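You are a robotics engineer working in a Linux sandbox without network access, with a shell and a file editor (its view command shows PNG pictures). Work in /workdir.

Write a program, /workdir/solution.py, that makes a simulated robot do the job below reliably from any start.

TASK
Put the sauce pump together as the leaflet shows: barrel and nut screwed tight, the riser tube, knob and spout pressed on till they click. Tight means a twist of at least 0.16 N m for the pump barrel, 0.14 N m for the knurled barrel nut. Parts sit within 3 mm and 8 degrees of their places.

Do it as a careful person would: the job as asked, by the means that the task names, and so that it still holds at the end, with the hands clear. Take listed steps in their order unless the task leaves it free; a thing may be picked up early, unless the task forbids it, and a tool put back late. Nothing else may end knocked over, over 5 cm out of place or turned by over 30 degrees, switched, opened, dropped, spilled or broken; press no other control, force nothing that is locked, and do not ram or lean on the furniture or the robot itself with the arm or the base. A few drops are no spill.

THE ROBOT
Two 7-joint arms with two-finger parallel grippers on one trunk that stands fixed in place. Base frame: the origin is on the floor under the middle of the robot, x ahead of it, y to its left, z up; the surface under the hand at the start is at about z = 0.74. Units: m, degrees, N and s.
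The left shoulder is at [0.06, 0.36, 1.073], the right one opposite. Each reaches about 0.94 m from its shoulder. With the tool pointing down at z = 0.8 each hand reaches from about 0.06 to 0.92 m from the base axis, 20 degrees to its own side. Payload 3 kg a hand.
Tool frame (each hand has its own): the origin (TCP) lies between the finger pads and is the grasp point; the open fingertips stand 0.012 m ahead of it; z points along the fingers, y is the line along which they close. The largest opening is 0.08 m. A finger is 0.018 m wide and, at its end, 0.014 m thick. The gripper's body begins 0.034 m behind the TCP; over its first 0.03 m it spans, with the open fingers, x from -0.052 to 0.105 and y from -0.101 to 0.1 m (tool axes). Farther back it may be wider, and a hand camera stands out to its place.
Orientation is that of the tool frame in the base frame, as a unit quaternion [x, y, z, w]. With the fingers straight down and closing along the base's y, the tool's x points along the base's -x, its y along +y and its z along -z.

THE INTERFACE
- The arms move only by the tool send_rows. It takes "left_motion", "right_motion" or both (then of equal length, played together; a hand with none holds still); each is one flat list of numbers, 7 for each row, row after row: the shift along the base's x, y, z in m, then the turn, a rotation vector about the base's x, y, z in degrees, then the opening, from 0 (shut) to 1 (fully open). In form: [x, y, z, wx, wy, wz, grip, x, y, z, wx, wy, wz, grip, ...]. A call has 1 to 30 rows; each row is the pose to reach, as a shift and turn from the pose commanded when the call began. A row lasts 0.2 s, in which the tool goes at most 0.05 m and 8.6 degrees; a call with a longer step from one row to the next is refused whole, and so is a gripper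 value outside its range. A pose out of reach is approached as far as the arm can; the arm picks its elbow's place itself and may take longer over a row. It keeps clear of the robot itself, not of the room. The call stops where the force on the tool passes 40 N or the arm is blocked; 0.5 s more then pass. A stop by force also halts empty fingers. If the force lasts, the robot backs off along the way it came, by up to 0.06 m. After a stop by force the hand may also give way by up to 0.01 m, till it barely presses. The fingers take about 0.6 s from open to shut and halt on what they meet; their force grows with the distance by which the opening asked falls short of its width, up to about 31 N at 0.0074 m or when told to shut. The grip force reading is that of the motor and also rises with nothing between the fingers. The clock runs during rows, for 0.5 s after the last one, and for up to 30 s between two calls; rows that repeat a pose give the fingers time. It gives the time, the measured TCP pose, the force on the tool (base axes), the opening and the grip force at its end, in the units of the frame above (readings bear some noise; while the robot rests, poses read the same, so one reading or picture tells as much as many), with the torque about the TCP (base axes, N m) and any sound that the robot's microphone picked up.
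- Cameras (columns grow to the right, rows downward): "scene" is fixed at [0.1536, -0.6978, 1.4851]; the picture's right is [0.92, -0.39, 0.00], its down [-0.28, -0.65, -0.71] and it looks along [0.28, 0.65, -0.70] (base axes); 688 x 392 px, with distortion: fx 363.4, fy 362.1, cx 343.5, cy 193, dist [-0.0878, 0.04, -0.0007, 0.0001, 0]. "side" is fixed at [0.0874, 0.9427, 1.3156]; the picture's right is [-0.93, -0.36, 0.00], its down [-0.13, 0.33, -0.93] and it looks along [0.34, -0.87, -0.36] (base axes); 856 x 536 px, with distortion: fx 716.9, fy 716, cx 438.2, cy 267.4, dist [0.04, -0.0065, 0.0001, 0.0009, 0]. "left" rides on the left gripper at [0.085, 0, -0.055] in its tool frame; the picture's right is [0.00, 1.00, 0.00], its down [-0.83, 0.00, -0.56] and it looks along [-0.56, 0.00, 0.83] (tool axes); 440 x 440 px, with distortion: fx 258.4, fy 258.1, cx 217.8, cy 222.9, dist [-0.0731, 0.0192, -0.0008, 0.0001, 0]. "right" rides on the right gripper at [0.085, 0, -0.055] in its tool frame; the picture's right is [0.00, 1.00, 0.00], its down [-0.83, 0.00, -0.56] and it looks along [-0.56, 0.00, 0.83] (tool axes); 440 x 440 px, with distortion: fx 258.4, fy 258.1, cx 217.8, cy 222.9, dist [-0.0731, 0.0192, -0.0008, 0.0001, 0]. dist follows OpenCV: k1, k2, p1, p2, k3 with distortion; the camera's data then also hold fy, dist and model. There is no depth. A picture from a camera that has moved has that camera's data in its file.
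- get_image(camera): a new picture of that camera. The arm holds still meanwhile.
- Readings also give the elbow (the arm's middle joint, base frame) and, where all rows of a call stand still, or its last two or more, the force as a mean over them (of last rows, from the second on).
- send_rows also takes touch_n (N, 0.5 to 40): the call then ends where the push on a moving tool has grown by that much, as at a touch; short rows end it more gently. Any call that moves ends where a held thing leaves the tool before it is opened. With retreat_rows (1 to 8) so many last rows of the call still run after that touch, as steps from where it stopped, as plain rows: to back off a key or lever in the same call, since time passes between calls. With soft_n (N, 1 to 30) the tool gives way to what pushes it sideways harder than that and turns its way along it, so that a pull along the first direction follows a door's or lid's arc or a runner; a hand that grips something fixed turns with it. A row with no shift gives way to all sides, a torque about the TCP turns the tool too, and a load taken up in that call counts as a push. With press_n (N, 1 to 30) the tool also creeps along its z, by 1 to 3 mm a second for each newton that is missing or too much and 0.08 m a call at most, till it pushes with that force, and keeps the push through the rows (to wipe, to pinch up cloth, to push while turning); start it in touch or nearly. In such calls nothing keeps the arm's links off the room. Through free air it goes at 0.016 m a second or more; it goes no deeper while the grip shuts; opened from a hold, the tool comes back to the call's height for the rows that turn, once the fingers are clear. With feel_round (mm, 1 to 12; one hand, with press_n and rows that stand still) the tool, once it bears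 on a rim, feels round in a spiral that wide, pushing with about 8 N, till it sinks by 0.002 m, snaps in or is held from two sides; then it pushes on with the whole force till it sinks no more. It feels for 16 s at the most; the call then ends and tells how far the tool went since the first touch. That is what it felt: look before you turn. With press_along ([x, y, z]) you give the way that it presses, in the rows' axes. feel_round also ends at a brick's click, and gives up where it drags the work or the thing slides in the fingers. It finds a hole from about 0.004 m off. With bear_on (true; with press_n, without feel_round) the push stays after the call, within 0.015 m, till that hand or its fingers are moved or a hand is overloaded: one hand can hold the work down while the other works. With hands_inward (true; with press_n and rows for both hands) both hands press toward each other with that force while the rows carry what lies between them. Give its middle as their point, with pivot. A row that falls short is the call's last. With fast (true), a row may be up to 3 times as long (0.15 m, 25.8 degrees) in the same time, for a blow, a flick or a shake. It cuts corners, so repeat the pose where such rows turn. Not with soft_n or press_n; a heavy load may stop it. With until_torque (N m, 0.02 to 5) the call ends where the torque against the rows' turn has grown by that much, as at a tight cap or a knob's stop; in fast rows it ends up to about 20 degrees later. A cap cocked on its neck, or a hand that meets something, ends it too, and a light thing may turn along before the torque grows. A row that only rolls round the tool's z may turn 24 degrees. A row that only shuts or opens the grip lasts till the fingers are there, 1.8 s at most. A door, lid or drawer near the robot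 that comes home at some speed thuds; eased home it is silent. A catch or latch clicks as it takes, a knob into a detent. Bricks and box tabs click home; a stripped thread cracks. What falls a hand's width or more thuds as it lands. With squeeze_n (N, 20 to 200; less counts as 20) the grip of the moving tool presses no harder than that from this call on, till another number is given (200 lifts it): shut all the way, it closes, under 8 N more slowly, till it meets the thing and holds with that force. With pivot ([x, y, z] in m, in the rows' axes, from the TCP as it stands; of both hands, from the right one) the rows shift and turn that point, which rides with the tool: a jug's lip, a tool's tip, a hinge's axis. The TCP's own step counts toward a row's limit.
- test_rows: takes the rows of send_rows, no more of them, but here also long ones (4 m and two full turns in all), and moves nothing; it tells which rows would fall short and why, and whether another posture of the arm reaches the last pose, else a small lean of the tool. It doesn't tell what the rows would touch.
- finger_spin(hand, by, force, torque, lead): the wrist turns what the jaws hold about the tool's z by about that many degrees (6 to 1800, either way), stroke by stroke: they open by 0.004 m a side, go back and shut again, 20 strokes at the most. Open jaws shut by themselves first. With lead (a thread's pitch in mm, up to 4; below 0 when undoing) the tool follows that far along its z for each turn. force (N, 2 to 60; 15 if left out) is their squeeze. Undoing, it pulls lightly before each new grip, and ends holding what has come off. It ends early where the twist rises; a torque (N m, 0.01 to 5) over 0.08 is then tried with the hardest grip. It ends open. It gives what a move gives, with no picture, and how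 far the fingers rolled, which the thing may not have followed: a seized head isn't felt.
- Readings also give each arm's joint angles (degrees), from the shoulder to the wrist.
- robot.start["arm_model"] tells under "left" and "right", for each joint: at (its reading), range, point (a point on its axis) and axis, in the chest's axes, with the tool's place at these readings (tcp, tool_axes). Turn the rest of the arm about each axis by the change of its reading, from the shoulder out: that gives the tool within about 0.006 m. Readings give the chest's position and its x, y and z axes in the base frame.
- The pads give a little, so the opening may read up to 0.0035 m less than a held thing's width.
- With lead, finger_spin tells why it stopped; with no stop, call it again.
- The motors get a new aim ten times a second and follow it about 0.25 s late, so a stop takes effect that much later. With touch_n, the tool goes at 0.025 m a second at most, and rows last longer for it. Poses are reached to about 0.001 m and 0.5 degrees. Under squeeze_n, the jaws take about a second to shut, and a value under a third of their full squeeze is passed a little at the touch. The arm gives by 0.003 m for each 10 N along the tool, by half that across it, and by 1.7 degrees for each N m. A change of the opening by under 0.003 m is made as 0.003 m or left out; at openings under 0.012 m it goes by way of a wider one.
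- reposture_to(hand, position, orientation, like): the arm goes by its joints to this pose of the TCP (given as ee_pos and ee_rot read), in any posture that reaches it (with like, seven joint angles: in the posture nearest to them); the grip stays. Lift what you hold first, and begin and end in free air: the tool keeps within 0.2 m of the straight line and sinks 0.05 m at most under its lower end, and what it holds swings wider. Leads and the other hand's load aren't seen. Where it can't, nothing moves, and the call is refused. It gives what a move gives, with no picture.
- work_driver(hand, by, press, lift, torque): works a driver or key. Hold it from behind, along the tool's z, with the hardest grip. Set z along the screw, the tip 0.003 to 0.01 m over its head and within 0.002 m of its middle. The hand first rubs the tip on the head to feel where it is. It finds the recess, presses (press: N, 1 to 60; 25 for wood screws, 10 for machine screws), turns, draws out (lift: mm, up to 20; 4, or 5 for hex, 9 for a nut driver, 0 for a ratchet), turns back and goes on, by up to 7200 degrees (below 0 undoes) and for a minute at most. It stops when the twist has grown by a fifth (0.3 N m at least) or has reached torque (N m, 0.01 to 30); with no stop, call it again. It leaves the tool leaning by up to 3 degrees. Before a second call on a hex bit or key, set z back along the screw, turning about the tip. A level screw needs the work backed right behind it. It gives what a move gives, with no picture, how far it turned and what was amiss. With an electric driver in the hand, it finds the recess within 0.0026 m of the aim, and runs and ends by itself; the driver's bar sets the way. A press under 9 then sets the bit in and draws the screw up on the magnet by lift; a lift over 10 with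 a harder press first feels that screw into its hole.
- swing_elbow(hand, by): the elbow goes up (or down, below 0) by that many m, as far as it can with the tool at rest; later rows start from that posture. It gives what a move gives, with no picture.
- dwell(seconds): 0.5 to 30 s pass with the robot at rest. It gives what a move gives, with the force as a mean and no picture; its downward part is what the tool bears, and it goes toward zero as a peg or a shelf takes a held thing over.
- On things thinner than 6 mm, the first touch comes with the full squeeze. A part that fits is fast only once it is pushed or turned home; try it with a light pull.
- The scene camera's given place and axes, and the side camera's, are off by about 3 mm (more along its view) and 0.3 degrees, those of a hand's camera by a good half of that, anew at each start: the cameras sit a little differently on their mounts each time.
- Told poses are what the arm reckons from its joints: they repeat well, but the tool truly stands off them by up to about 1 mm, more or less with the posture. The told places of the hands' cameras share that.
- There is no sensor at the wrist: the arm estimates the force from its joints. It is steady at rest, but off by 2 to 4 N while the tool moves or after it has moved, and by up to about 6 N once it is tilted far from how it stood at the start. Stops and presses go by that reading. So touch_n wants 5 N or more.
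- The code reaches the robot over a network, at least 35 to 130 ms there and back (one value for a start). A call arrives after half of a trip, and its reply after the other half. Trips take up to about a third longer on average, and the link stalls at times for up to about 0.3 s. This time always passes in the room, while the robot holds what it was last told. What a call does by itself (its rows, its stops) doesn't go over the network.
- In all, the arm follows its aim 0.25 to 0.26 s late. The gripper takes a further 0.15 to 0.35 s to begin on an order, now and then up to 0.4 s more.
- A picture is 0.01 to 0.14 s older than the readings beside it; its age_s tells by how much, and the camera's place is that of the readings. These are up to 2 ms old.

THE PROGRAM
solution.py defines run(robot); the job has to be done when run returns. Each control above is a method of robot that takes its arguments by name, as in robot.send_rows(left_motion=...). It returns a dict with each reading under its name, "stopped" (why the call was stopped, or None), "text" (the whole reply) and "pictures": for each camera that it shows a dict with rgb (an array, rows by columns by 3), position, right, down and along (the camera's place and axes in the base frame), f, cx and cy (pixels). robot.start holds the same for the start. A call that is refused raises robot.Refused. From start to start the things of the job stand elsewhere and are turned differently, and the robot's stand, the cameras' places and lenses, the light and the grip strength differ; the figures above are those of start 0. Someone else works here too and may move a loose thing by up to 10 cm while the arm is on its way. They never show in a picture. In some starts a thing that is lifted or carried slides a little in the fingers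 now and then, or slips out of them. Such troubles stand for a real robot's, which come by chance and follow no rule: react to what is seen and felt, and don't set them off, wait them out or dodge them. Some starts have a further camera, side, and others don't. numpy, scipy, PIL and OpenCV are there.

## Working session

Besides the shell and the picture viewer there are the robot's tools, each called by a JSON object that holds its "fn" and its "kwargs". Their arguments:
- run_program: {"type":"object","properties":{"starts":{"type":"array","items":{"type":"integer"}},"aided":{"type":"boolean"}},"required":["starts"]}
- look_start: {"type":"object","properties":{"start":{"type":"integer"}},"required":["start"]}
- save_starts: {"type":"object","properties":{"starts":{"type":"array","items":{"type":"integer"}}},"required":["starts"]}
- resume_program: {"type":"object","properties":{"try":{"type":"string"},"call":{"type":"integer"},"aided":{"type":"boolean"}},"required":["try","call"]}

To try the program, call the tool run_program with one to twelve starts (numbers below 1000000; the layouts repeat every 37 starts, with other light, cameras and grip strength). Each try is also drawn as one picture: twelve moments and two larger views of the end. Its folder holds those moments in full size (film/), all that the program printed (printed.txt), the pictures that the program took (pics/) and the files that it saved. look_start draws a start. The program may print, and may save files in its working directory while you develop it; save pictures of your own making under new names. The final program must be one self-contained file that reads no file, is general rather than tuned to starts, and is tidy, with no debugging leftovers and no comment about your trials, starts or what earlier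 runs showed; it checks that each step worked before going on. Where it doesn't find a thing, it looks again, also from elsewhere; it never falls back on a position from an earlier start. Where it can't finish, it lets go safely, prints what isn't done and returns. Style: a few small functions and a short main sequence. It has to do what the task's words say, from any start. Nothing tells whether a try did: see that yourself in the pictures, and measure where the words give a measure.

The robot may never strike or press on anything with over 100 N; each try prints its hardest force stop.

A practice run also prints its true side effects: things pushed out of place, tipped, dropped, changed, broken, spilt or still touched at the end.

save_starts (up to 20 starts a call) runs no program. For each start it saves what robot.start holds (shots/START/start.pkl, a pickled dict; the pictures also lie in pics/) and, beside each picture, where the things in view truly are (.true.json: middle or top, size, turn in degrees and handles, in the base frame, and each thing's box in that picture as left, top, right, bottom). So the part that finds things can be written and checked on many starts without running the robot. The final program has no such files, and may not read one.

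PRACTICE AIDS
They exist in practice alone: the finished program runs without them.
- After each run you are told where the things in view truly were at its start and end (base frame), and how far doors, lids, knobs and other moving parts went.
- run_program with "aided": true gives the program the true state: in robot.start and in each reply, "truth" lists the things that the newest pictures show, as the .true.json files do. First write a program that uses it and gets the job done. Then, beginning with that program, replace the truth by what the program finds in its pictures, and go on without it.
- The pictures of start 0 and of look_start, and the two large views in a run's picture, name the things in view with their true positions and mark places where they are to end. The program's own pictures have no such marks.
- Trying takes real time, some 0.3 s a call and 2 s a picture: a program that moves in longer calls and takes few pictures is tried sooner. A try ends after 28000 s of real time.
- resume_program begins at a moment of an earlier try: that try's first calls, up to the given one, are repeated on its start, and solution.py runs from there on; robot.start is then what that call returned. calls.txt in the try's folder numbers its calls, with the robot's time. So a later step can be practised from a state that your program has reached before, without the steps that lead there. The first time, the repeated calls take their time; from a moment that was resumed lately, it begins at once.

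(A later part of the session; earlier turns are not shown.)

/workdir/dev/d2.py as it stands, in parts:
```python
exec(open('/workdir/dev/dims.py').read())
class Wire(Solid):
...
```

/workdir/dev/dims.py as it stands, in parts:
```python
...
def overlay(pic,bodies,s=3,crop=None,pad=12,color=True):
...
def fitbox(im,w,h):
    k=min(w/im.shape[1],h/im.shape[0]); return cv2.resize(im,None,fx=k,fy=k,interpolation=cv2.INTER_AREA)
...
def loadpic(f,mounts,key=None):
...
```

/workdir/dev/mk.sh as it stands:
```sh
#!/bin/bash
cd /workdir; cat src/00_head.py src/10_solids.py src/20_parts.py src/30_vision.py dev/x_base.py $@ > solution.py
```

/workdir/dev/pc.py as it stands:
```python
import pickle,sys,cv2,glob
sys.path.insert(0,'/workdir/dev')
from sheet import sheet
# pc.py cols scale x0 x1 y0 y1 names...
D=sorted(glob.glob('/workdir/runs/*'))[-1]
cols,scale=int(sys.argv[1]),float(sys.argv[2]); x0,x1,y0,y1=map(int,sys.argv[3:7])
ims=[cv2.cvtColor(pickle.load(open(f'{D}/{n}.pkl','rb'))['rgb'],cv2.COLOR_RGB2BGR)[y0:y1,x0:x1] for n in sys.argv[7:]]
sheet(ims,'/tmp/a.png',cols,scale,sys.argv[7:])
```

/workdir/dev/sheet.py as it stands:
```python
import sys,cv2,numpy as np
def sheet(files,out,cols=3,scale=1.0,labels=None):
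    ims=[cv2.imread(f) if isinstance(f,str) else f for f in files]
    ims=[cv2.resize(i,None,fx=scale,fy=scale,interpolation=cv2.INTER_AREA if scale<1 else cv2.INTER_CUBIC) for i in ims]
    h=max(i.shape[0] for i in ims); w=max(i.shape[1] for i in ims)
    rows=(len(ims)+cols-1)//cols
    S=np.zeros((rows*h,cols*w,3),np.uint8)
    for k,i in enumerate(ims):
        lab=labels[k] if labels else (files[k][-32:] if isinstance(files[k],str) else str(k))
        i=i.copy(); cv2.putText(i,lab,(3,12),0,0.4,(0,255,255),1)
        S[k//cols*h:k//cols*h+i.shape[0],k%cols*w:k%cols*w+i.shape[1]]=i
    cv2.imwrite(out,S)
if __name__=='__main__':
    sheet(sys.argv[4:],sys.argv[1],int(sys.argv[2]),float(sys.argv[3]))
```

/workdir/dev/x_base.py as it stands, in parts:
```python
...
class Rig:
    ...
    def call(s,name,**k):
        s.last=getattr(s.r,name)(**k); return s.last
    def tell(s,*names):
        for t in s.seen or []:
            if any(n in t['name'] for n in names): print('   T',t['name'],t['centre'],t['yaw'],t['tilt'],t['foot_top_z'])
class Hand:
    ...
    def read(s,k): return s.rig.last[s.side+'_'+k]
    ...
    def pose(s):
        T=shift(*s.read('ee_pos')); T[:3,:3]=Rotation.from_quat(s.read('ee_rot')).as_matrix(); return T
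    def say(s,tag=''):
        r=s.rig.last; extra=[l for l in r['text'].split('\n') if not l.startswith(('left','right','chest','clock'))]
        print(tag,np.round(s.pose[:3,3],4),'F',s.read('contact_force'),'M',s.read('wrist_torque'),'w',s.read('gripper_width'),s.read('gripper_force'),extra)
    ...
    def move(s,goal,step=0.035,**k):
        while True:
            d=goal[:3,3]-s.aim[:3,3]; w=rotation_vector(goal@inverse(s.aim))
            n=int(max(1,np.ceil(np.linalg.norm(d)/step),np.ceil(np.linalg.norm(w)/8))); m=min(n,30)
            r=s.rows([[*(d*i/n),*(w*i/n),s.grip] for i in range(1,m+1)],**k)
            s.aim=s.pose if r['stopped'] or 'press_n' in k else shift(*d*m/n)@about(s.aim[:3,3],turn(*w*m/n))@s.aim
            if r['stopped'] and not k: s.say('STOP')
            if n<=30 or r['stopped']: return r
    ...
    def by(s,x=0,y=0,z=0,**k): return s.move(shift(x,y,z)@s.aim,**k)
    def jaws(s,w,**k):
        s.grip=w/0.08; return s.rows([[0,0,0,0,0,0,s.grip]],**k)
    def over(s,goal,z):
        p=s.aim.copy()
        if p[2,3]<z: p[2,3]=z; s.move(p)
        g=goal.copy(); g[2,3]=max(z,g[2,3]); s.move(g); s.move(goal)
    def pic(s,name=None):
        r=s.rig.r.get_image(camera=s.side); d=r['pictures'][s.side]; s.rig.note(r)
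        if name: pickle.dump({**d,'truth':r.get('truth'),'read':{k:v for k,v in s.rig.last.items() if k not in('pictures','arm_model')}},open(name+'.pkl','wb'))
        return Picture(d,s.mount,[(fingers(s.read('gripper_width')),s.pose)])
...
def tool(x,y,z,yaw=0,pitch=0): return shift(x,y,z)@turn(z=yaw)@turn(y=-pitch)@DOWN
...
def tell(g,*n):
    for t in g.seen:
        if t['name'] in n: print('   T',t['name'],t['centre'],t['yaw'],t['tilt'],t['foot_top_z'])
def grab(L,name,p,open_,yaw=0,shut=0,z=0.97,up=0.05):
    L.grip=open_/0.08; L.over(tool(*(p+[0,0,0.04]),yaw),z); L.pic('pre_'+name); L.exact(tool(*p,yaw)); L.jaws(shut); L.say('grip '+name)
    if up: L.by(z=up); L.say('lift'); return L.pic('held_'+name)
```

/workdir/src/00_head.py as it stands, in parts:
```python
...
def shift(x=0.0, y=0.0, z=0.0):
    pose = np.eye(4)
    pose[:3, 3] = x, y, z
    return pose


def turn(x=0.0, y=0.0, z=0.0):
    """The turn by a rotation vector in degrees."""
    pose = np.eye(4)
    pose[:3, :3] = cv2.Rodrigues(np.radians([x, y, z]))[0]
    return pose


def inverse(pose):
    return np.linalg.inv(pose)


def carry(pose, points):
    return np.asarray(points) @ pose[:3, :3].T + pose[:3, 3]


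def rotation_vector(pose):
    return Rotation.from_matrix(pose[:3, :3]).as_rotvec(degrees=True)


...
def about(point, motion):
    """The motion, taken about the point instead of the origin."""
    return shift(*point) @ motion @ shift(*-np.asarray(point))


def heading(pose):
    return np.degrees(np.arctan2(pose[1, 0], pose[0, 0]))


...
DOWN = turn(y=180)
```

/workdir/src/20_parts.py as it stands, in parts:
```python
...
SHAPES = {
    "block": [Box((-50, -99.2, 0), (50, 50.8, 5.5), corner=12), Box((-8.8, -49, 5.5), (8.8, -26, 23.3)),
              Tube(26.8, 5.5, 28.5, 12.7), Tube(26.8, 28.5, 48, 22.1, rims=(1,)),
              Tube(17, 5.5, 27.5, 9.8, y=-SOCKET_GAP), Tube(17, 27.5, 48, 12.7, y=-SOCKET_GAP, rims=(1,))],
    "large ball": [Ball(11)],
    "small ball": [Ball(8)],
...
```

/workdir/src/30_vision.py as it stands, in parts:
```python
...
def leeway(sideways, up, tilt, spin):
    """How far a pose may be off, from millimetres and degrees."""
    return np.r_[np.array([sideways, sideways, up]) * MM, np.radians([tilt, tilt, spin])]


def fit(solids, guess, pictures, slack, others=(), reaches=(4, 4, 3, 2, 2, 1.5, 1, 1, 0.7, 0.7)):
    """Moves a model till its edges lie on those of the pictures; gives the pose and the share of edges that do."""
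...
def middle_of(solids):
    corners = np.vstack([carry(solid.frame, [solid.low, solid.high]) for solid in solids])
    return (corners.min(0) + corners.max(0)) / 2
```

{"fn": "resume_program", "kwargs": {"try": "018_start0", "call": 346, "aided": true}}

```text
start 0: the program ran to its end; ended at 461 s after 29 calls; force stops 0; side effects: none; picture: runs/019_start0/film.png
truly, at the start (base frame, m): valve block middle [0.467, -0.165, 0.764], turned -89.0 degrees; large valve ball middle [0.44, 0.065, 0.771], turned -90.0 degrees; small valve ball middle [0.44, -0.005, 0.767], turned -90.0 degrees; barrel seal middle [0.445, 0.133, 0.764], turned -90.0 degrees; pump lid middle [0.655, -0.375, 0.772], turned -90.0 degrees; return spring middle [0.492, 0.026, 0.78], turned 85.0 degrees; plunger middle [0.372, 0.082, 0.794], turned -152.0 degrees; portion collar middle [0.564, -0.378, 0.759], turned 162.0 degrees; portion collar middle [0.424, -0.362, 0.759], turned 162.0 degrees; pump barrel middle [0.655, 0.125, 0.798], turned -90.0 degrees; riser tube middle [0.655, 0.015, 0.821], turned -90.0 degrees; knurled barrel nut middle [0.545, -0.31, 0.762], turned -90.0 degrees; plunger knob middle [0.45, -0.31, 0.765], turned -90.0 degrees; sauce spout middle [0.422, -0.422, 0.761], turned -169.0 degrees; barrel board middle [0.555, 0.065, 0.757], turned -90.0 degrees; lid board middle [0.555, -0.375, 0.752], turned -90.0 degrees
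truly, at the end (base frame, m): valve block middle [0.465, -0.164, 0.764], turned -91.0 degrees; pump lid middle [0.465, -0.168, 0.857], turned -91.0 degrees; plunger middle [0.466, -0.14, 0.879], turned -151.0 degrees; portion collar middle [0.564, -0.378, 0.759], turned 162.0 degrees; portion collar middle [0.424, -0.362, 0.759], turned 161.0 degrees; pump barrel middle [0.466, -0.14, 0.821], turned -92.0 degrees; riser tube middle [0.465, -0.206, 0.839], turned -90.0 degrees; knurled barrel nut middle [0.466, -0.14, 0.867], turned -89.0 degrees; plunger knob middle [0.45, -0.31, 0.765], turned -90.0 degrees; sauce spout middle [0.422, -0.422, 0.761], turned -169.0 degrees; barrel board middle [0.555, 0.066, 0.757], turned -90.0 degrees; lid board middle [0.555, -0.375, 0.752], turned -90.0 degrees; sauce pump leaflet middle [0.851, -0.112, 0.873], turned -90.0 degrees
2.0, 0.5] M [0.04, -0.29, 0.19] w 0.0628 0.0 []
grip [ 0.4618 -0.1387  0.8794] F [-2.4, -1.3, 0.4] M [-0.07, -0.29, 0.21] w 0.0492 30.8 []
turned [ 0.4678 -0.136   0.8788] F [2.6, -1.6, 0.9] M [0.07, -0.13, -0.16] w 0.0492 31.0 []
[81.6, 33.6, -46.8, 117.0, -1.5, 75.2, -37.3]
   T valve block [0.466, -0.164, 0.764] -91.0 0 [0.74, 0.788]
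   T pump lid [0.465, -0.169, 0.857] -91.0 0 [0.85, 0.864]
   T plunger [0.467, -0.14, 0.879] -151.0 0 [0.825, 0.933]
   T knurled barrel nut [0.466, -0.141, 0.868] -180.0 0 [0.859, 0.877]
back [ 0.4613 -0.1395  0.8783] F [-2.3, -0.8, 0.2] M [0.1, -0.18, 0.2] w 0.0582 0.0 []
[104.0, 14.3, -70.6, 148.5, -89.1, 21.9, -39.1]
grip [ 0.4616 -0.1388  0.8783] F [-2.2, -2.1, 0.2] M [0.17, -0.19, 0.18] w 0.0492 30.6 []
turned [ 0.4675 -0.1358  0.8778] F [0.5, 0.3, -0.3] M [-0.11, -0.37, 0.0] w 0.0492 31.0 []
[82.9, 34.5, -48.1, 117.1, -0.5, 75.0, -37.9]
   T valve block [0.466, -0.164, 0.764] -91.0 0 [0.74, 0.788]
   T pump lid [0.465, -0.169, 0.857] -91.0 0 [0.85, 0.864]
   T plunger [0.466, -0.14, 0.879] -151.0 0 [0.825, 0.933]
   T knurled barrel nut [0.466, -0.14, 0.868] 91.0 0 [0.859, 0.877]
back [ 0.4614 -0.1388  0.8776] F [-0.1, -1.4, -0.2] M [-0.08, -0.1, 0.2] w 0.0582 0.1 []
[106.6, 16.9, -73.1, 148.4, -88.3, 19.6, -38.9]
grip [ 0.4617 -0.1388  0.8779] F [-1.6, -2.9, 0.7] M [0.06, -0.19, 0.43] w 0.0494 31.2 []
turned [ 0.4673 -0.1363  0.8775] F [-0.1, -2.6, 1.3] M [0.1, 0.0, -0.17] w 0.0494 30.9 []
[83.0, 34.6, -48.3, 117.2, -0.4, 75.0, -38.1]
   T valve block [0.466, -0.164, 0.764] -91.0 0 [0.74, 0.788]
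   T pump lid [0.465, -0.169, 0.857] -91.0 0 [0.85, 0.864]
   T plunger [0.466, -0.14, 0.879] -151.0 0 [0.825, 0.933]
   T knurled barrel nut [0.466, -0.14, 0.867] 1.0 0 [0.858, 0.876]
back [ 0.4619 -0.1395  0.8771] F [-0.6, -1.9, -1.3] M [0.14, -0.25, 0.2] w 0.0582 0.0 []
[107.3, 18.0, -73.9, 148.4, -87.9, 18.9, -38.6]
grip [ 0.462  -0.139   0.8772] F [-0.7, -2.0, -1.5] M [0.21, -0.25, 0.15] w 0.0494 30.7 []
turned [ 0.467  -0.1367  0.8766] F [-1.6, -4.2, 2.1] M [0.02, -0.37, -0.25] w 0.0494 30.8 []
[82.7, 34.6, -48.0, 117.1, -0.4, 75.1, -37.8]
   T valve block [0.465, -0.164, 0.764] -91.0 0 [0.74, 0.788]
   T pump lid [0.465, -0.169, 0.857] -91.0 0 [0.85, 0.864]
   T plunger [0.466, -0.14, 0.879] -151.0 0 [0.825, 0.933]
   T knurled barrel nut [0.466, -0.14, 0.867] -89.0 0 [0.858, 0.876]
back [ 0.4612 -0.1389  0.8773] F [-1.9, -0.3, -1.2] M [0.03, -0.2, 0.2] w 0.0584 0.0 []
[109.6, 20.4, -76.3, 148.5, -86.6, 16.4, -38.7]
```

```bash
cd /workdir; cut -c1-1500 runs/019_start0/printed.txt | head -12; python dev/pc.py 3 1 0 440 0 440 n0 n1 n2
```

```text
   T plunger [0.467, -0.14, 0.879] -151.0 0 [0.825, 0.933]
   T pump barrel [0.466, -0.14, 0.821] -92.0 0 [0.776, 0.865]
   T knurled barrel nut [0.466, -0.14, 0.869] -90.0 0 [0.86, 0.878]
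[95.0, -37.0, -49.6, 155.7, -82.6, 67.3, -62.6]
{'stopped': None, 'text': 'every row is in reach', 'every row is in reach': '', 'truth': [{'name': 'valve block', 'centre': [0.466, -0.164, 0.764], 'size': [0.15, 0.1, 0.048], 'yaw': -91.0, 'tilt': 0, 'foot_top_z': [0.74, 0.788]}, {'name': 'pump lid', 'centre': [0.465, -0.169, 0.857], 'size': [0.15, 0.102, 0.014], 'yaw': -91.0, 'tilt': 0, 'foot_top_z': [0.85, 0.864]}, {'name': 'plunger', 'centre': [0.467, -0.14, 0.879], 'size': [0.033, 0.033, 0.108], 'yaw': -151.0, 'tilt': 0, 'foot_top_z': [0.825, 0.933]}, {'name': 'portion collar', 'centre': [0.564, -0.378, 0.759], 'size': [0.03, 0.03, 0.012], 'yaw': 162.0, 'tilt': 0, 'foot_top_z': [0.753, 0.765]}, {'name': 'portion collar', 'centre': [0.424, -0.362, 0.759], 'size': [0.03, 0.03, 0.012], 'yaw': 161.0, 'tilt': 0, 'foot_top_z': [0.753, 0.765]}, {'name': 'pump barrel', 'centre': [0.466, -0.14, 0.821], 'size': [0.052, 0.052, 0.089], 'yaw': -92.0, 'tilt': 0, 'foot_top_z': [0.776, 0.865]}, {'name': 'riser tube', 'centre': [0.465, -0.206, 0.839], 'size': [0.032, 0.032, 0.137], 'yaw': -91.0, 'tilt': 0, 'foot_top_z': [0.77, 0.907]}, {'name': 'knurled barrel nut', 'centre': [0.466, -0.14, 0.869], 'size': [0.05, 0.05, 0.018], 'yaw': -90.0, 'tilt': 0, 'foot_top_z': [0.86, 0.878]}, {'name': 'plunger knob', 'centre': [0.45, -0.31, 0.765], 'size': [0.038, 0.038, 0.024], 'yaw': -90.0, 'tilt': 0, 'foot_top_z': [0.753, 0.777]}, {'name': 'sauce spout', 'centre': [0.422, -0.422, 0.761], 'size': [0.024, 0.104, 0.037], 'yaw': -169.0, 'tilt': 90, '
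at [ 0.462  -0.1396  0.8793] F [-2.5, -2.0, 0.5] M [0.04, -0.29, 0.19] w 0.0628 0.0 []
grip [ 0.4618 -0.1387  0.8794] F [-2.4, -1.3, 0.4] M [-0.07, -0.29, 0.21] w 0.0492 30.8 []
turned [ 0.4678 -0.136   0.8788] F [2.6, -1.6, 0.9] M [0.07, -0.13, -0.16] w 0.0492 31.0 []
[81.6, 33.6, -46.8, 117.0, -1.5, 75.2, -37.3]
   T valve block [0.466, -0.164, 0.764] -91.0 0 [0.74, 0.788]
   T pump lid [0.465, -0.169, 0.857] -91.0 0 [0.85, 0.864]
   T plunger [0.467, -0.14, 0.879] -151.0 0 [0.825, 0.933]
```

```bash
cd /workdir; cat > dev/x12.py <<'EOF'
def run(robot):
    g=Rig(robot); L,R=g.hands['left'],g.hands['right']
    c=np.array([0.4660,-0.1400,0.875])
    G=lambda az,z,back=0:tool(c[0],c[1],z,az,-44)@shift(z=-0.006-back)
    z=0.873; R.move(G(160,z))
    for k in range(16):
        R.jaws(0); m0=R.read('wrist_torque')[2]
        rows=[[*(T[:3,3]-R.aim[:3,3]),*rotation_vector(T@inverse(R.aim)),0] for T in [G(a,z-(160-a)/360*0.002) for a in range(154,69,-6)]]
        r=R.rows(rows,until_torque=0.35); R.aim=G(70,z-0.0005); R.pic(); T=g.truth
        print(k,m0,R.read('wrist_torque'),R.read('contact_force'),round(heading(R.pose)),T['knurled barrel nut']['yaw'],T['knurled barrel nut']['foot_top_z'],T['valve block']['yaw'],T['valve block']['centre'],r['stopped'],r.get('heard'))
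        if r['stopped']: break
        z-=0.0005
        R.jaws(0.058)
        R.rows([[*(T[:3,3]-R.aim[:3,3]),*rotation_vector(T@inverse(R.aim)),R.grip] for T in [G(a,z) for a in range(76,161,6)]]); R.aim=G(160,z)
    R.aim=R.pose; print(r['text'])
    for i in range(8):
        R.move(about(c,turn(z=-2))@R.aim); r=g.call('dwell',seconds=0.5); R.pic(); T=g.truth
        print(R.read('wrist_torque'),R.read('contact_force'),round(heading(R.pose)),T['knurled barrel nut']['yaw'],T['knurled barrel nut']['foot_top_z'],T['valve block']['yaw'],T['valve block']['centre'],r['stopped'],r.get('heard'))
EOF
dev/mk.sh dev/x12.py; tail -1 runs/019_start0/calls.txt
```

```text
375 460.8 s send_rows
```

{"fn": "resume_program", "kwargs": {"try": "019_start0", "call": 375, "aided": true}}

```text
start 0: the program ran to its end; ended at 566 s after 68 calls; force stops 0; side effects: sp nut is still touched; picture: runs/020_start0/film.png
truly, at the start (base frame, m): valve block middle [0.467, -0.165, 0.764], turned -89.0 degrees; large valve ball middle [0.44, 0.065, 0.771], turned -90.0 degrees; small valve ball middle [0.44, -0.005, 0.767], turned -90.0 degrees; barrel seal middle [0.445, 0.133, 0.764], turned -90.0 degrees; pump lid middle [0.655, -0.375, 0.772], turned -90.0 degrees; return spring middle [0.492, 0.026, 0.78], turned 85.0 degrees; plunger middle [0.372, 0.082, 0.794], turned -152.0 degrees; portion collar middle [0.564, -0.378, 0.759], turned 162.0 degrees; portion collar middle [0.424, -0.362, 0.759], turned 162.0 degrees; pump barrel middle [0.655, 0.125, 0.798], turned -90.0 degrees; riser tube middle [0.655, 0.015, 0.821], turned -90.0 degrees; knurled barrel nut middle [0.545, -0.31, 0.762], turned -90.0 degrees; plunger knob middle [0.45,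 -0.31, 0.765], turned -90.0 degrees; sauce spout middle [0.422, -0.422, 0.761], turned -169.0 degrees; barrel board middle [0.555, 0.065, 0.757], turned -90.0 degrees; lid board middle [0.555, -0.375, 0.752], turned -90.0 degrees
truly, at the end (base frame, m): valve block middle [0.463, -0.163, 0.764], turned -96.0 degrees; pump lid middle [0.462, -0.167, 0.857], turned -96.0 degrees; plunger middle [0.466, -0.139, 0.879], turned -156.0 degrees; portion collar middle [0.564, -0.378, 0.759], turned 162.0 degrees; portion collar middle [0.424, -0.362, 0.759], turned 161.0 degrees; pump barrel middle [0.465, -0.139, 0.821], turned -97.0 degrees; riser tube middle [0.458, -0.204, 0.839], turned -96.0 degrees; knurled barrel nut middle [0.465, -0.139, 0.863], turned -95.0 degrees; plunger knob middle [0.45, -0.31, 0.765], turned -90.0 degrees; sauce spout middle [0.422, -0.422, 0.761], turned -169.0 degrees; barrel board middle [0.555, 0.066, 0.757], turned -90.0 degrees; lid board middle [0.555, -0.375, 0.752], turned -90.0 degrees; sauce pump leaflet middle [0.851, -0.112, 0.873], turned -90.0 degrees
 0.02, -0.29] [2.3, -8.4, 2.7] -110 -90.0 [0.856, 0.874] -91.0 [0.465, -0.164, 0.764] None None
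4 0.13 [0.25, -0.27, -0.09] [-3.3, -6.4, 3.3] -110 -180.0 [0.855, 0.873] -91.0 [0.465, -0.164, 0.764] None None
5 0.15 [-0.01, -0.17, -0.03] [-1.9, -5.4, 1.5] -110 90.0 [0.855, 0.873] -91.0 [0.465, -0.164, 0.764] None None
6 0.58 [0.15, -0.32, -0.13] [-2.6, -6.3, 3.2] -110 0.0 [0.854, 0.872] -91.0 [0.465, -0.164, 0.764] None None
7 0.27 [0.06, -0.28, 0.13] [-0.4, -6.6, 3.1] -110 -89.0 [0.854, 0.872] -91.0 [0.465, -0.164, 0.764] None None
8 0.36 [0.25, -0.05, 0.12] [-3.7, -0.2, 2.1] -22 -89.0 [0.854, 0.872] -96.0 [0.463, -0.162, 0.764] stopped in row 2 (right hand): the torque grew by the amount asked; the commanded pose is now the measured one None
clock: 550.8
left_ee_pos: [0.4492, 0.2998, 1.0496]
left_ee_rot: [-0.001, 1.0, -0.001, -0.003]
left_contact_force: [0.6, 0.9, -0.1]
left_wrist_torque: [0.04, 0.09, 0.03]
left_gripper_width: 0.0
left_gripper_force: 21.6
left_joint angles: [5.4, -25.5, 3.2, 147.9, 1.8, 57.8, 7.4]
left_elbow: [-0.0019, 0.3612, 1.3939]
right_ee_pos: [0.4627, -0.1376, 0.8728]
right_ee_rot: [0.911, -0.178, 0.366, 0.072]
right_contact_force: [-3.7, -0.2, 2.1]
right_wrist_torque: [0.25, -0.05, 0.12]
right_gripper_width: 0.0494
right_gripper_force: 30.9
right_joint angles: [108.5, 22.1, -74.4, 148.2, -80.6, 16.7, -41.4]
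right_elbow: [0.0911, -0.2031, 1.357]
right joints allow a turn about the tool's z of: [280.0, -170.0]
chest position: [0.0, 0.0003, 1.073]
chest axes: [[1.0, 0.0001, -0.0001], [-0.0001, 1.0, -0.0002], [0.0001, 0.0002, 1.0]]
stopped in row 2 (right hand): the torque grew by the amount asked; the commanded pose is now the measured one
[0.2, -0.08, 0.38] [-3.0, 1.0, 1.7] -23 -91.0 [0.854, 0.872] -96.0 [0.463, -0.162, 0.764] None None
[0.08, -0.39, 0.33] [-3.7, 1.2, 0.4] -25 -93.0 [0.854, 0.872] -96.0 [0.463, -0.162, 0.764] None None
[0.22, -0.28, 0.45] [-3.6, 1.3, 0.9] -27 -94.0 [0.854, 0.872] -96.0 [0.463, -0.162, 0.764] None None
[0.16, -0.26, 0.86] [-1.8, 0.0, 0.0] -29 -95.0 [0.854, 0.872] -96.0 [0.463, -0.162, 0.764] None None
[-0.12, -0.3, 0.75] [-1.0, 2.6, -0.5] -31 -95.0 [0.854, 0.872] -96.0 [0.463, -0.163, 0.764] None None
[0.07, -0.36, 0.75] [0.0, 1.1, 0.2] -33 -95.0 [0.854, 0.872] -96.0 [0.463, -0.163, 0.764] None None
[0.12, -0.19, 0.75] [-0.4, 0.7, -0.3] -35 -95.0 [0.854, 0.872] -96.0 [0.463, -0.163, 0.764] None None
[0.13, -0.24, 0.77] [-1.5, -0.8, -0.5] -37 -95.0 [0.854, 0.872] -96.0 [0.463, -0.163, 0.764] None None
```

```bash
cd /workdir; cat > dev/x13.py <<'EOF'
def run(robot):
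    g=Rig(robot); L,R=g.hands['left'],g.hands['right']
    R.jaws(0.06); R.aim=R.pose; R.move(R.aim@shift(z=-0.08)); R.move(tool(0.42,-0.14,1.02,160,-44)); R.move(tool(0.45,-0.3,1.05,0)); R.move(tool(0.48,-0.14,1.02,0)); R.pic(); tell(g,'plunger','pump barrel','riser tube')
    big=np.array([0.4652,-0.1388,0])
    for n,p in (('yellow',[0.564,-0.378,0.7675]),('green',[0.424,-0.362,0.7675])):
        grab(R,n,np.array(p),0.05); tell(g,'portion collar')
        R.over(tool(*big+[0,0,0.953]),0.98); R.pic('at_'+n)
        R.by(z=-0.05,touch_n=6); R.say('down'); R.jaws(0.04); R.pic('on_'+n); tell(g,'portion collar','plunger'); R.by(z=0.06)
    grab(R,'knob',np.array([0.45,-0.31,0.770]),0.06); tell(g,'plunger knob')
    R.over(tool(*big+[0,0,0.956]),0.98); R.pic('at_knob')
    R.by(z=-0.03,touch_n=6); R.say('down'); R.pic('on_knob'); tell(g,'plunger knob','plunger')
    for i in range(12):
        R.by(z=-0.0015); R.say('push'); R.pic(); tell(g,'plunger knob')
        if 'heard' in g.last['text'] or R.read('contact_force')[2]>28: break
    R.jaws(0.05); R.by(z=0.08); R.pic('after_knob'); tell(g,'plunger knob','plunger','portion collar')
    # handover rehearsal
    S=shift(0.45,0.10,1.05)@turn(x=-45)
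    A=S@shift(-0.06,0,0.025)@turn(x=90)@DOWN     # from -y side
    B=S@shift(0,0,0.021)@turn(z=180)@DOWN
    print(A.round(2),B.round(2))
    R.grip=0.011/0.08; L.grip=0.04/0.08
    R.move(tool(0.4,-0.1,1.1)); R.move(A); R.say('A'); print(R.read('joint angles'))
    L.move(tool(0.45,0.3,1.12,-90)); L.move(tool(0.45,0.3,1.12,-180)); L.move(B@shift(z=-0.07)); L.say('B0'); print(L.read('joint angles')); L.pic('h0')
    L.move(B,step=0.01); L.say('B'); print(B[:3,3]); L.pic('h1'); R.pic('h2')
    for i in range(4): L.move(S@shift(x=-0.003)@inverse(S)@L.aim); L.say('nearer')
EOF
dev/mk.sh dev/x13.py; tail -1 runs/020_start0/calls.txt
```

```text
443 566.4 s get_image
```

{"fn": "resume_program", "kwargs": {"try": "020_start0", "call": 443, "aided": true}}

```text
start 0: the program ran to its end; ended at 657 s after 86 calls; force stops 3, the hardest at 42 N; side effects: none; picture: runs/021_start0/film.png
truly, at the start (base frame, m): valve block middle [0.467, -0.165, 0.764], turned -89.0 degrees; large valve ball middle [0.44, 0.065, 0.771], turned -90.0 degrees; small valve ball middle [0.44, -0.005, 0.767], turned -90.0 degrees; barrel seal middle [0.445, 0.133, 0.764], turned -90.0 degrees; pump lid middle [0.655, -0.375, 0.772], turned -90.0 degrees; return spring middle [0.492, 0.026, 0.78], turned 85.0 degrees; plunger middle [0.372, 0.082, 0.794], turned -152.0 degrees; portion collar middle [0.564, -0.378, 0.759], turned 162.0 degrees; portion collar middle [0.424, -0.362, 0.759], turned 162.0 degrees; pump barrel middle [0.655, 0.125, 0.798], turned -90.0 degrees; riser tube middle [0.655, 0.015, 0.821], turned -90.0 degrees; knurled barrel nut middle [0.545, -0.31, 0.762], turned -90.0 degrees; plunger knob middle [0.45, -0.31, 0.765], turned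 -90.0 degrees; sauce spout middle [0.422, -0.422, 0.761], turned -169.0 degrees; barrel board middle [0.555, 0.065, 0.757], turned -90.0 degrees; lid board middle [0.555, -0.375, 0.752], turned -90.0 degrees
truly, at the end (base frame, m): valve block middle [0.463, -0.163, 0.764], turned -96.0 degrees; pump lid middle [0.463, -0.167, 0.857], turned -96.0 degrees; plunger middle [0.466, -0.139, 0.879], turned -156.0 degrees; portion collar middle [0.466, -0.138, 0.878], turned 161.0 degrees; portion collar middle [0.466, -0.138, 0.89], turned 161.0 degrees; pump barrel middle [0.466, -0.139, 0.821], turned -97.0 degrees; riser tube middle [0.459, -0.204, 0.839], turned -95.0 degrees; knurled barrel nut middle [0.466, -0.139, 0.863], turned -95.0 degrees; plunger knob middle [0.45, -0.31, 0.765], turned -90.0 degrees; sauce spout middle [0.422, -0.422, 0.761], turned -169.0 degrees; barrel board middle [0.555, 0.066, 0.757], turned -90.0 degrees
-0.16] w 0.0 24.0 ['stops so far: 3, the hardest at 42 N']
   T plunger knob [0.45, -0.31, 0.765] -90.0 0 [0.753, 0.777]
push [ 0.466  -0.1387  0.945 ] F [-1.9, -1.9, 11.9] M [0.12, 0.03, -0.18] w 0.0 24.6 ['stops so far: 3, the hardest at 42 N']
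   T plunger knob [0.45, -0.31, 0.765] -90.0 0 [0.753, 0.777]
push [ 0.466  -0.1386  0.945 ] F [-3.2, -3.1, 17.8] M [0.12, 0.04, -0.17] w 0.0 24.7 ['stops so far: 3, the hardest at 42 N']
   T plunger knob [0.45, -0.31, 0.765] -90.0 0 [0.753, 0.777]
push [ 0.4662 -0.1384  0.9451] F [-4.2, -4.1, 21.1] M [0.1, 0.04, -0.18] w 0.0 23.9 ['stops so far: 3, the hardest at 42 N']
   T plunger knob [0.45, -0.31, 0.765] -90.0 0 [0.753, 0.777]
push [ 0.4664 -0.1384  0.9452] F [-7.6, -5.5, 26.8] M [0.1, 0.07, -0.15] w 0.0 24.8 ['stops so far: 3, the hardest at 42 N']
   T plunger knob [0.45, -0.31, 0.765] -90.0 0 [0.753, 0.777]
push [ 0.4666 -0.1384  0.9452] F [-9.5, -7.4, 30.8] M [0.1, 0.1, -0.18] w 0.0 24.3 ['stops so far: 3, the hardest at 42 N']
   T plunger knob [0.45, -0.31, 0.765] -90.0 0 [0.753, 0.777]
   T plunger [0.466, -0.139, 0.879] -156.0 0 [0.825, 0.933]
   T portion collar [0.466, -0.138, 0.878] 161.0 0 [0.872, 0.884]
   T portion collar [0.466, -0.138, 0.89] 161.0 0 [0.884, 0.896]
   T plunger knob [0.45, -0.31, 0.765] -90.0 0 [0.753, 0.777]
[[-1.    0.    0.    0.39]
 [ 0.    0.71  0.71  0.12]
 [-0.    0.71 -0.71  1.07]
 [ 0.    0.    0.    1.  ]] [[ 1.   -0.   -0.    0.45]
 [-0.   -0.71 -0.71  0.11]
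 [-0.    0.71 -0.71  1.06]
 [ 0.    0.    0.    1.  ]]
A [0.3904 0.1177 1.0677] F [-1.2, -1.2, 0.6] M [0.13, -0.25, 0.21] w 0.0114 0.0 ['stops so far: 3, the hardest at 42 N']
[135.4, -27.9, -80.7, 138.5, 8.8, 11.3, 38.7]
B0 [0.4503 0.1641 1.1141] F [0.7, 1.0, 0.8] M [-0.08, 0.01, 0.04] w 0.04 0.0 ['stops so far: 3, the hardest at 42 N']
[60.9, -37.1, -43.4, 148.2, 24.4, 46.1, -174.9]
B [0.4502 0.1146 1.0647] F [1.4, 0.5, 2.8] M [0.21, -0.04, -0.15] w 0.04 0.0 ['stops so far: 3, the hardest at 42 N']
[0.45       0.11484924 1.06484924]
nearer [0.4464 0.1138 1.0647] F [1.0, 0.9, 1.4] M [0.1, 0.0, 0.01] w 0.04 0.1 ['stops so far: 3, the hardest at 42 N']
nearer [0.4442 0.1139 1.0647] F [2.1, -0.2, 1.5] M [0.19, 0.03, 0.08] w 0.04 0.0 ['stops so far: 3, the hardest at 42 N']
nearer [0.441  0.1141 1.0649] F [2.1, -0.9, 1.4] M [0.16, -0.04, 0.05] w 0.04 0.0 ['stops so far: 3, the hardest at 42 N']
nearer [0.4379 0.1139 1.0647] F [3.3, -0.5, 1.5] M [0.17, 0.11, 0.01] w 0.04 0.0 ['stops so far: 3, the hardest at 42 N']
```

```bash
cd /workdir; cut -c1-300 runs/021_start0/printed.txt | head -52; python dev/pc.py 3 1 0 440 0 440 at_green at_knob after_knob h0 h1 h2
```

```text
   T plunger [0.466, -0.139, 0.879] -156.0 0 [0.825, 0.933]
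   T pump barrel [0.465, -0.139, 0.821] -97.0 0 [0.776, 0.865]
   T riser tube [0.458, -0.204, 0.839] -96.0 0 [0.77, 0.907]
  err [ 0.4 -0.1  0. ] [ 0.   -0.11  0.  ]
grip yellow [ 0.5648 -0.3782  0.7676] F [-0.7, -0.6, 0.1] M [0.02, -0.17, -0.1] w 0.029 31.0 []
lift [ 0.5645 -0.3786  0.8174] F [-0.9, -1.2, -0.3] M [0.14, -0.3, -0.25] w 0.029 30.9 []
   T portion collar [0.564, -0.379, 0.809] 162.0 0 [0.803, 0.815]
   T portion collar [0.424, -0.362, 0.759] 161.0 0 [0.753, 0.765]
down [ 0.4657 -0.1387  0.9027] F [-0.4, 0.3, 1.7] M [0.03, 0.0, -0.02] w 0.0288 31.2 []
   T plunger [0.466, -0.139, 0.879] -156.0 0 [0.825, 0.933]
   T portion collar [0.465, -0.139, 0.878] 161.0 0 [0.872, 0.884]
   T portion collar [0.424, -0.362, 0.759] 161.0 0 [0.753, 0.765]
grip green [ 0.4241 -0.3619  0.7675] F [-1.2, -0.5, 1.9] M [0.2, -0.39, 0.05] w 0.029 30.5 []
lift [ 0.4244 -0.3619  0.8176] F [0.2, 0.0, -1.1] M [-0.06, -0.02, -0.22] w 0.029 31.1 []
   T portion collar [0.465, -0.139, 0.878] 161.0 0 [0.872, 0.884]
   T portion collar [0.424, -0.362, 0.809] 161.0 0 [0.803, 0.815]
down [ 0.4656 -0.1384  0.9032] F [-1.0, 1.7, -1.0] M [-0.04, -0.23, 0.08] w 0.029 31.0 []
   T plunger [0.466, -0.139, 0.879] -156.0 0 [0.825, 0.933]
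   T portion collar [0.465, -0.139, 0.878] 161.0 0 [0.872, 0.884]
   T portion collar [0.466, -0.139, 0.89] 161.0 0 [0.884, 0.896]
STOP [ 0.4514 -0.3098  0.8648] F [0.0, -3.2, -0.3] M [0.39, 0.0, -0.2] w 0.06 0.0 ['stops so far: 1, the hardest at 42 N', 'stopped in row 5 (right hand): the force on the tool passed its limit at 42 N (the readings are from after the stop); the commanded pose is now the measured one']
STOP [ 0.4517 -0.3095  0.8519] F [-0.8, -4.3, 1.0] M [0.47, -0.12, -0.15] w 0.06 0.0 ['stops so far: 2, the hardest at 42 N', 'stopped in row 4 (right hand): the force on the tool passed its limit at 40 N (the readings are from after the stop); the commanded pose is now the measured one']
  err [ -1.7  -0.4 -82. ] [-2.06  0.11 -0.23]
STOP [ 0.4545 -0.3088  0.8485] F [-0.6, -1.9, 1.5] M [0.24, -0.2, -0.01] w 0.06 0.0 ['stops so far: 3, the hardest at 42 N', 'stopped in row 2 (right hand): the force on the tool passed its limit at 42 N (the readings are from after the stop); the commanded pose is now the measured one']
grip knob [ 0.4543 -0.3093  0.8483] F [-0.1, -1.4, -1.7] M [0.34, -0.01, -0.05] w 0.0 24.2 ['stops so far: 3, the hardest at 42 N']
lift [ 0.4545 -0.3091  0.8981] F [0.7, -2.1, -1.5] M [0.23, 0.06, -0.22] w 0.0 24.2 ['stops so far: 3, the hardest at 42 N']
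   T plunger knob [0.45, -0.31, 0.765] -90.0 0 [0.753, 0.777]
down [ 0.4647 -0.1395  0.9453] F [-0.1, 0.0, 0.4] M [-0.06, -0.13, -0.17] w 0.0 24.0 ['stops so far: 3, the hardest at 42 N', "stopped in row 1 (right hand): the force on the tool changed by as much as was asked; the commanded pose now lies on the row's line, as far along as the tool got"]
   T plunger [0.466, -0.139, 0.879] -156.0 0 [0.825, 0.933]
   T plunger knob [0.45, -0.31, 0.765] -90.0 0 [0.753, 0.777]
push [ 0.465  -0.1393  0.9453] F [0.0, 0.1, 3.0] M [-0.06, -0.12, -0.14] w 0.0 24.1 ['stops so far: 3, the hardest at 42 N']
   T plunger knob [0.45, -0.31, 0.765] -90.0 0 [0.753, 0.777]
push [ 0.4657 -0.1385  0.9451] F [-0.6, -0.6, 8.3] M [0.01, -0.14, -0.16] w 0.0 24.0 ['stops so far: 3, the hardest at 42 N']
   T plunger knob [0.45, -0.31, 0.765] -90.0 0 [0.753, 0.777]
push [ 0.466  -0.1387  0.945 ] F [-1.9, -1.9, 11.9] M [0.12, 0.03, -0.18] w 0.0 24.6 ['stops so far: 3, the hardest at 42 N']
   T plunger knob [0.45, -0.31, 0.765] -90.0 0 [0.753, 0.777]
push [ 0.466  -0.1386  0.945 ] F [-3.2, -3.1, 17.8] M [0.12, 0.04, -0.17] w 0.0 24.7 ['stops so far: 3, the hardest at 42 N']
   T plunger knob [0.45, -0.31, 0.765] -90.0 0 [0.753, 0.777]
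push [ 0.4662 -0.1384  0.9451] F [-4.2, -4.1, 21.1] M [0.1, 0.04, -0.18] w 0.0 23.9 ['stops so far: 3, the hardest at 42 N']
   T plunger knob [0.45, -0.31, 0.765] -90.0 0 [0.753, 0.777]
push [ 0.4664 -0.1384  0.9452] F [-7.6, -5.5, 26.8] M [0.1, 0.07, -0.15] w 0.0 24.8 ['stops so far: 3, the hardest at 42 N']
   T plunger knob [0.45, -0.31, 0.765] -90.0 0 [0.753, 0.777]
push [ 0.4666 -0.1384  0.9452] F [-9.5, -7.4, 30.8] M [0.1, 0.1, -0.18] w 0.0 24.3 ['stops so far: 3, the hardest at 42 N']
   T plunger knob [0.45, -0.31, 0.765] -90.0 0 [0.753, 0.777]
   T plunger [0.466, -0.139, 0.879] -156.0 0 [0.825, 0.933]
   T portion collar [0.466, -0.138, 0.878] 161.0 0 [0.872, 0.884]
   T portion collar [0.466, -0.138, 0.89] 161.0 0 [0.884, 0.896]
   T plunger knob [0.45, -0.31, 0.765] -90.0 0 [0.753, 0.777]
[[-1.    0.    0.    0.39]
 [ 0.    0.71  0.71  0.12]
 [-0.    0.71 -0.71  1.07]
 [ 0.    0.    0.    1.  ]] [[ 1.   -0.   -0.    0.45]
```

View /tmp/a.png

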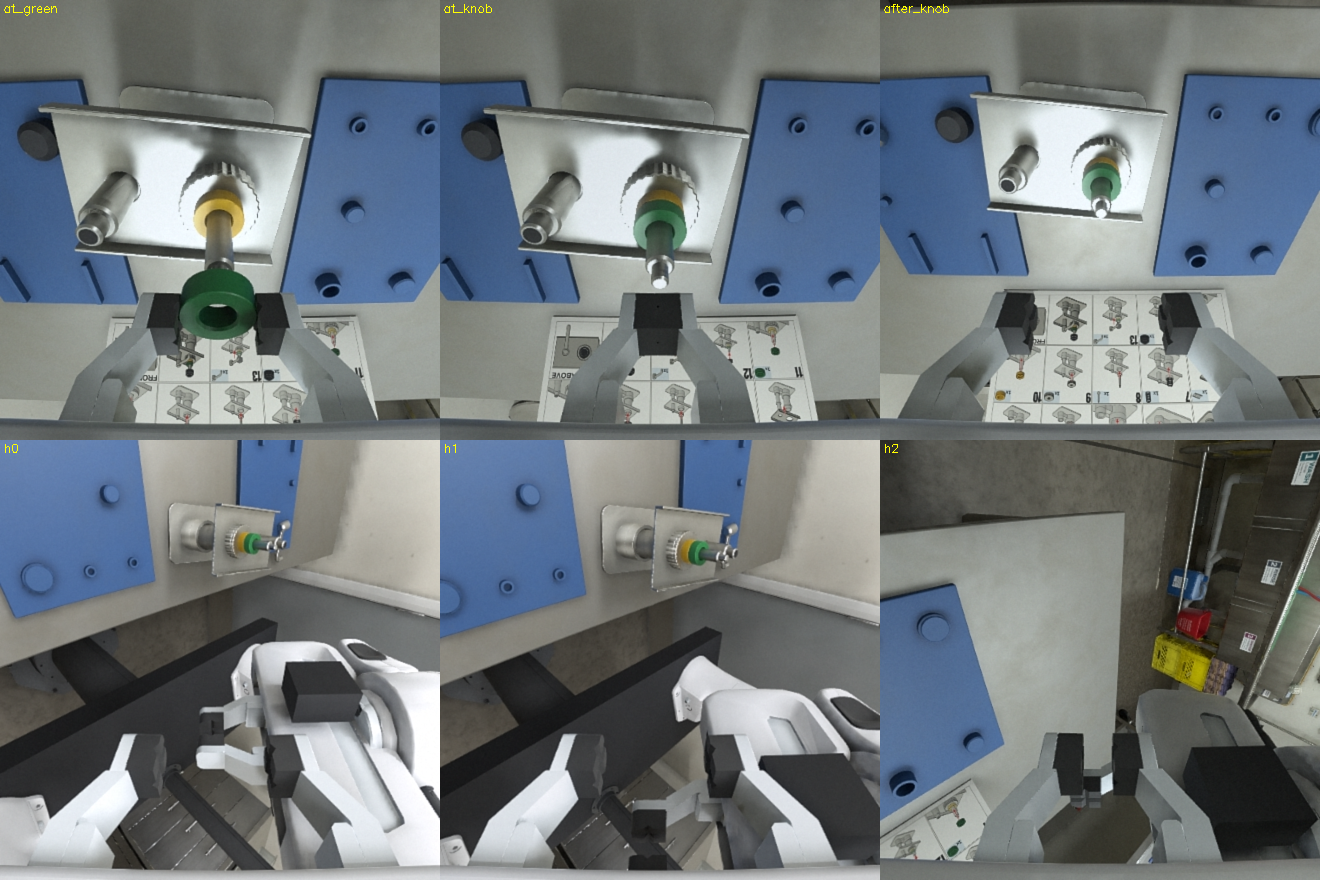

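```bash
cd /workdir; cat > /tmp/sp.py <<'EOF'
exec(open('/workdir/dev/dims.py').read()); exec(open('/workdir/src/20_parts.py').read())
M={}; ps=[loadpic(f'/workdir/runs/006_start0/sp{k}.pkl',M) for k in 'ABC']
sol=SHAPES['spout']; mid=middle_of(sol); res=[]
for side in (90,-90):
  for h in range(0,360,10):
    T=shift(0.422,-0.422,0.761)@turn(z=h)@turn(x=side)@shift(*-mid)
    res.append(fit(sol,T,ps,leeway(6,6,8,8),reaches=(8,6,6,4,3,2,1.5,1,1,0.7)))
T,s=max(res,key=lambda r:r[1]); print(s,repr(T.round(4)))
sheet([fitbox(overlay(p,[(sol,T)],3,crop=[0]),500,500) for p in ps],'/tmp/a.png',3,1)
EOF
python /tmp/sp.py
```

```text
0.5739316621072958 array([[ 0.9793,  0.0972, -0.1774,  0.4648],
       [ 0.1771,  0.0117,  0.9841, -0.4311],
       [ 0.0978, -0.9952, -0.0058,  0.7647],
       [ 0.    ,  0.    ,  0.    ,  1.    ]])
```

View /tmp/a.png

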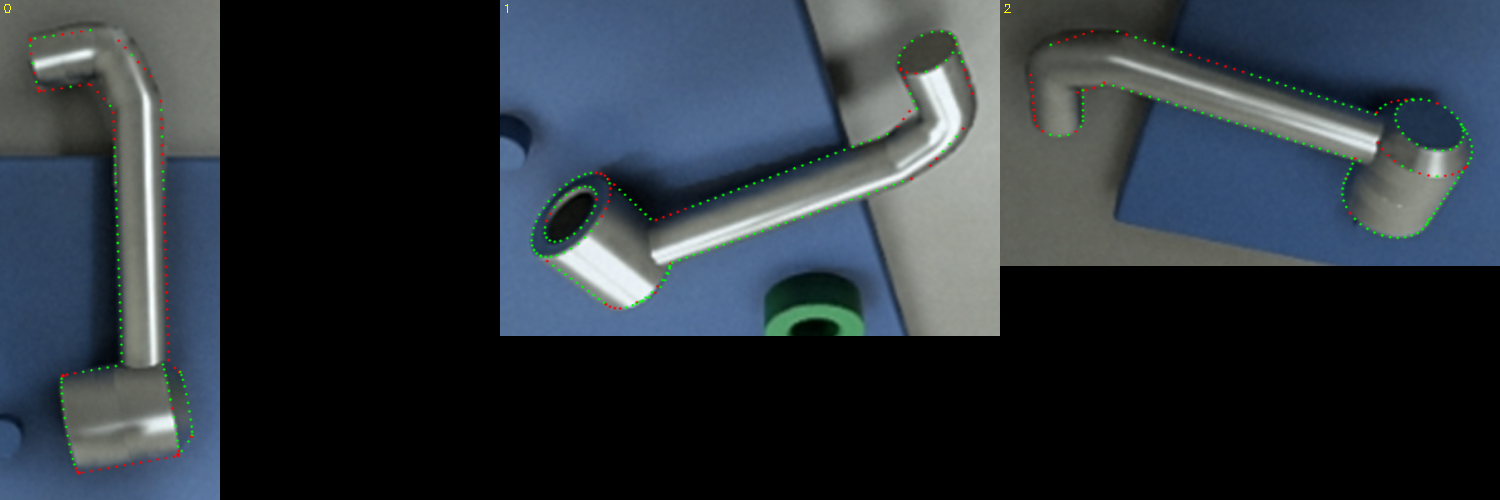

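```bash
cd /workdir; cat > dev/x14.py <<'EOF'
def run(robot):
    g=Rig(robot); L,R=g.hands['left'],g.hands['right']
    L.move(L.aim@shift(z=-0.08)); L.move(tool(0.45,0.35,1.12,-180)); R.move(tool(0.45,-0.14,1.05,45))
    R.pic(); tell(g,'plunger','riser tube')
    big=np.array([0.4658,-0.1387,0])
    def push(H,name):
        for i in range(12):
            H.by(z=-0.0015); H.say('push'); H.pic(); tell(g,name)
            if 'heard' in g.last['text'] or H.read('contact_force')[2]>28: break
    grab(R,'knob',np.array([0.45,-0.31,0.770]),0.06,90); tell(g,'plunger knob')
    R.over(tool(*big+[0,0,0.956],90),0.98); R.pic('at_knob')
    R.by(z=-0.03,touch_n=6); R.say('down'); R.pic('on_knob'); tell(g,'plunger knob','plunger')
    push(R,'plunger knob')
    R.jaws(0.05); R.by(z=0.08); R.pic('after_knob'); tell(g,'plunger knob','plunger','portion collar')
    P=np.array([[ 0.9793,  0.0972, -0.1774,  0.4648],[ 0.1771,  0.0117,  0.9841, -0.4311],[ 0.0978, -0.9952, -0.0058,  0.7647],[0,0,0,1]]); P[:3,:3]=Rotation.from_matrix(P[:3,:3]).as_matrix()
    c=carry(P,[-0.055,0,0.0263]); A=tool(c[0],c[1],0.7667,heading(P)-8)
    grab(R,'spout',A[:3,3],0.035,heading(P)-8,z=1.0); tell(g,'sauce spout')
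    GA=inverse(P)@A
    S=shift(0.48,0.05,1.03)@turn(x=-45)
    B=S@shift(0,0,0.021)@turn(z=180)@DOWN
    R.over(S@GA,1.03); R.say('A'); R.pic('h0')
    L.grip=0.04/0.08; L.move(B@shift(z=-0.07)); L.pic('h1'); tell(g,'sauce spout')
    L.move(B,touch_n=6); L.say('B'); L.pic('h2'); L.jaws(0); L.say('shut'); R.say(); R.jaws(0.03); R.move(R.aim@shift(z=-0.06)); L.pic('h3'); tell(g,'sauce spout')
    R.move(tool(0.45,-0.4,1.1))
    L.move(tool(0.459,-0.204,1.0,-186)); L.move(tool(0.459,-0.204,0.935,-186)); L.pic('h4'); tell(g,'sauce spout','riser tube')
    L.by(z=-0.03,touch_n=6); L.say('down'); L.pic('h5'); tell(g,'sauce spout','riser tube')
    if L.pose[2,3]>0.923:
        L.rows([[0,0,0,0,0,0,0]]*3,press_n=10,feel_round=3); L.say('feel'); L.aim=L.pose
    push(L,'sauce spout')
    L.jaws(0.04); L.by(z=0.08); L.pic('h6'); tell(g,'sauce spout','riser tube','plunger knob')
EOF
dev/mk.sh dev/x14.py; tail -1 runs/021_start0/calls.txt
```

```text
529 657.2 s send_rows
```

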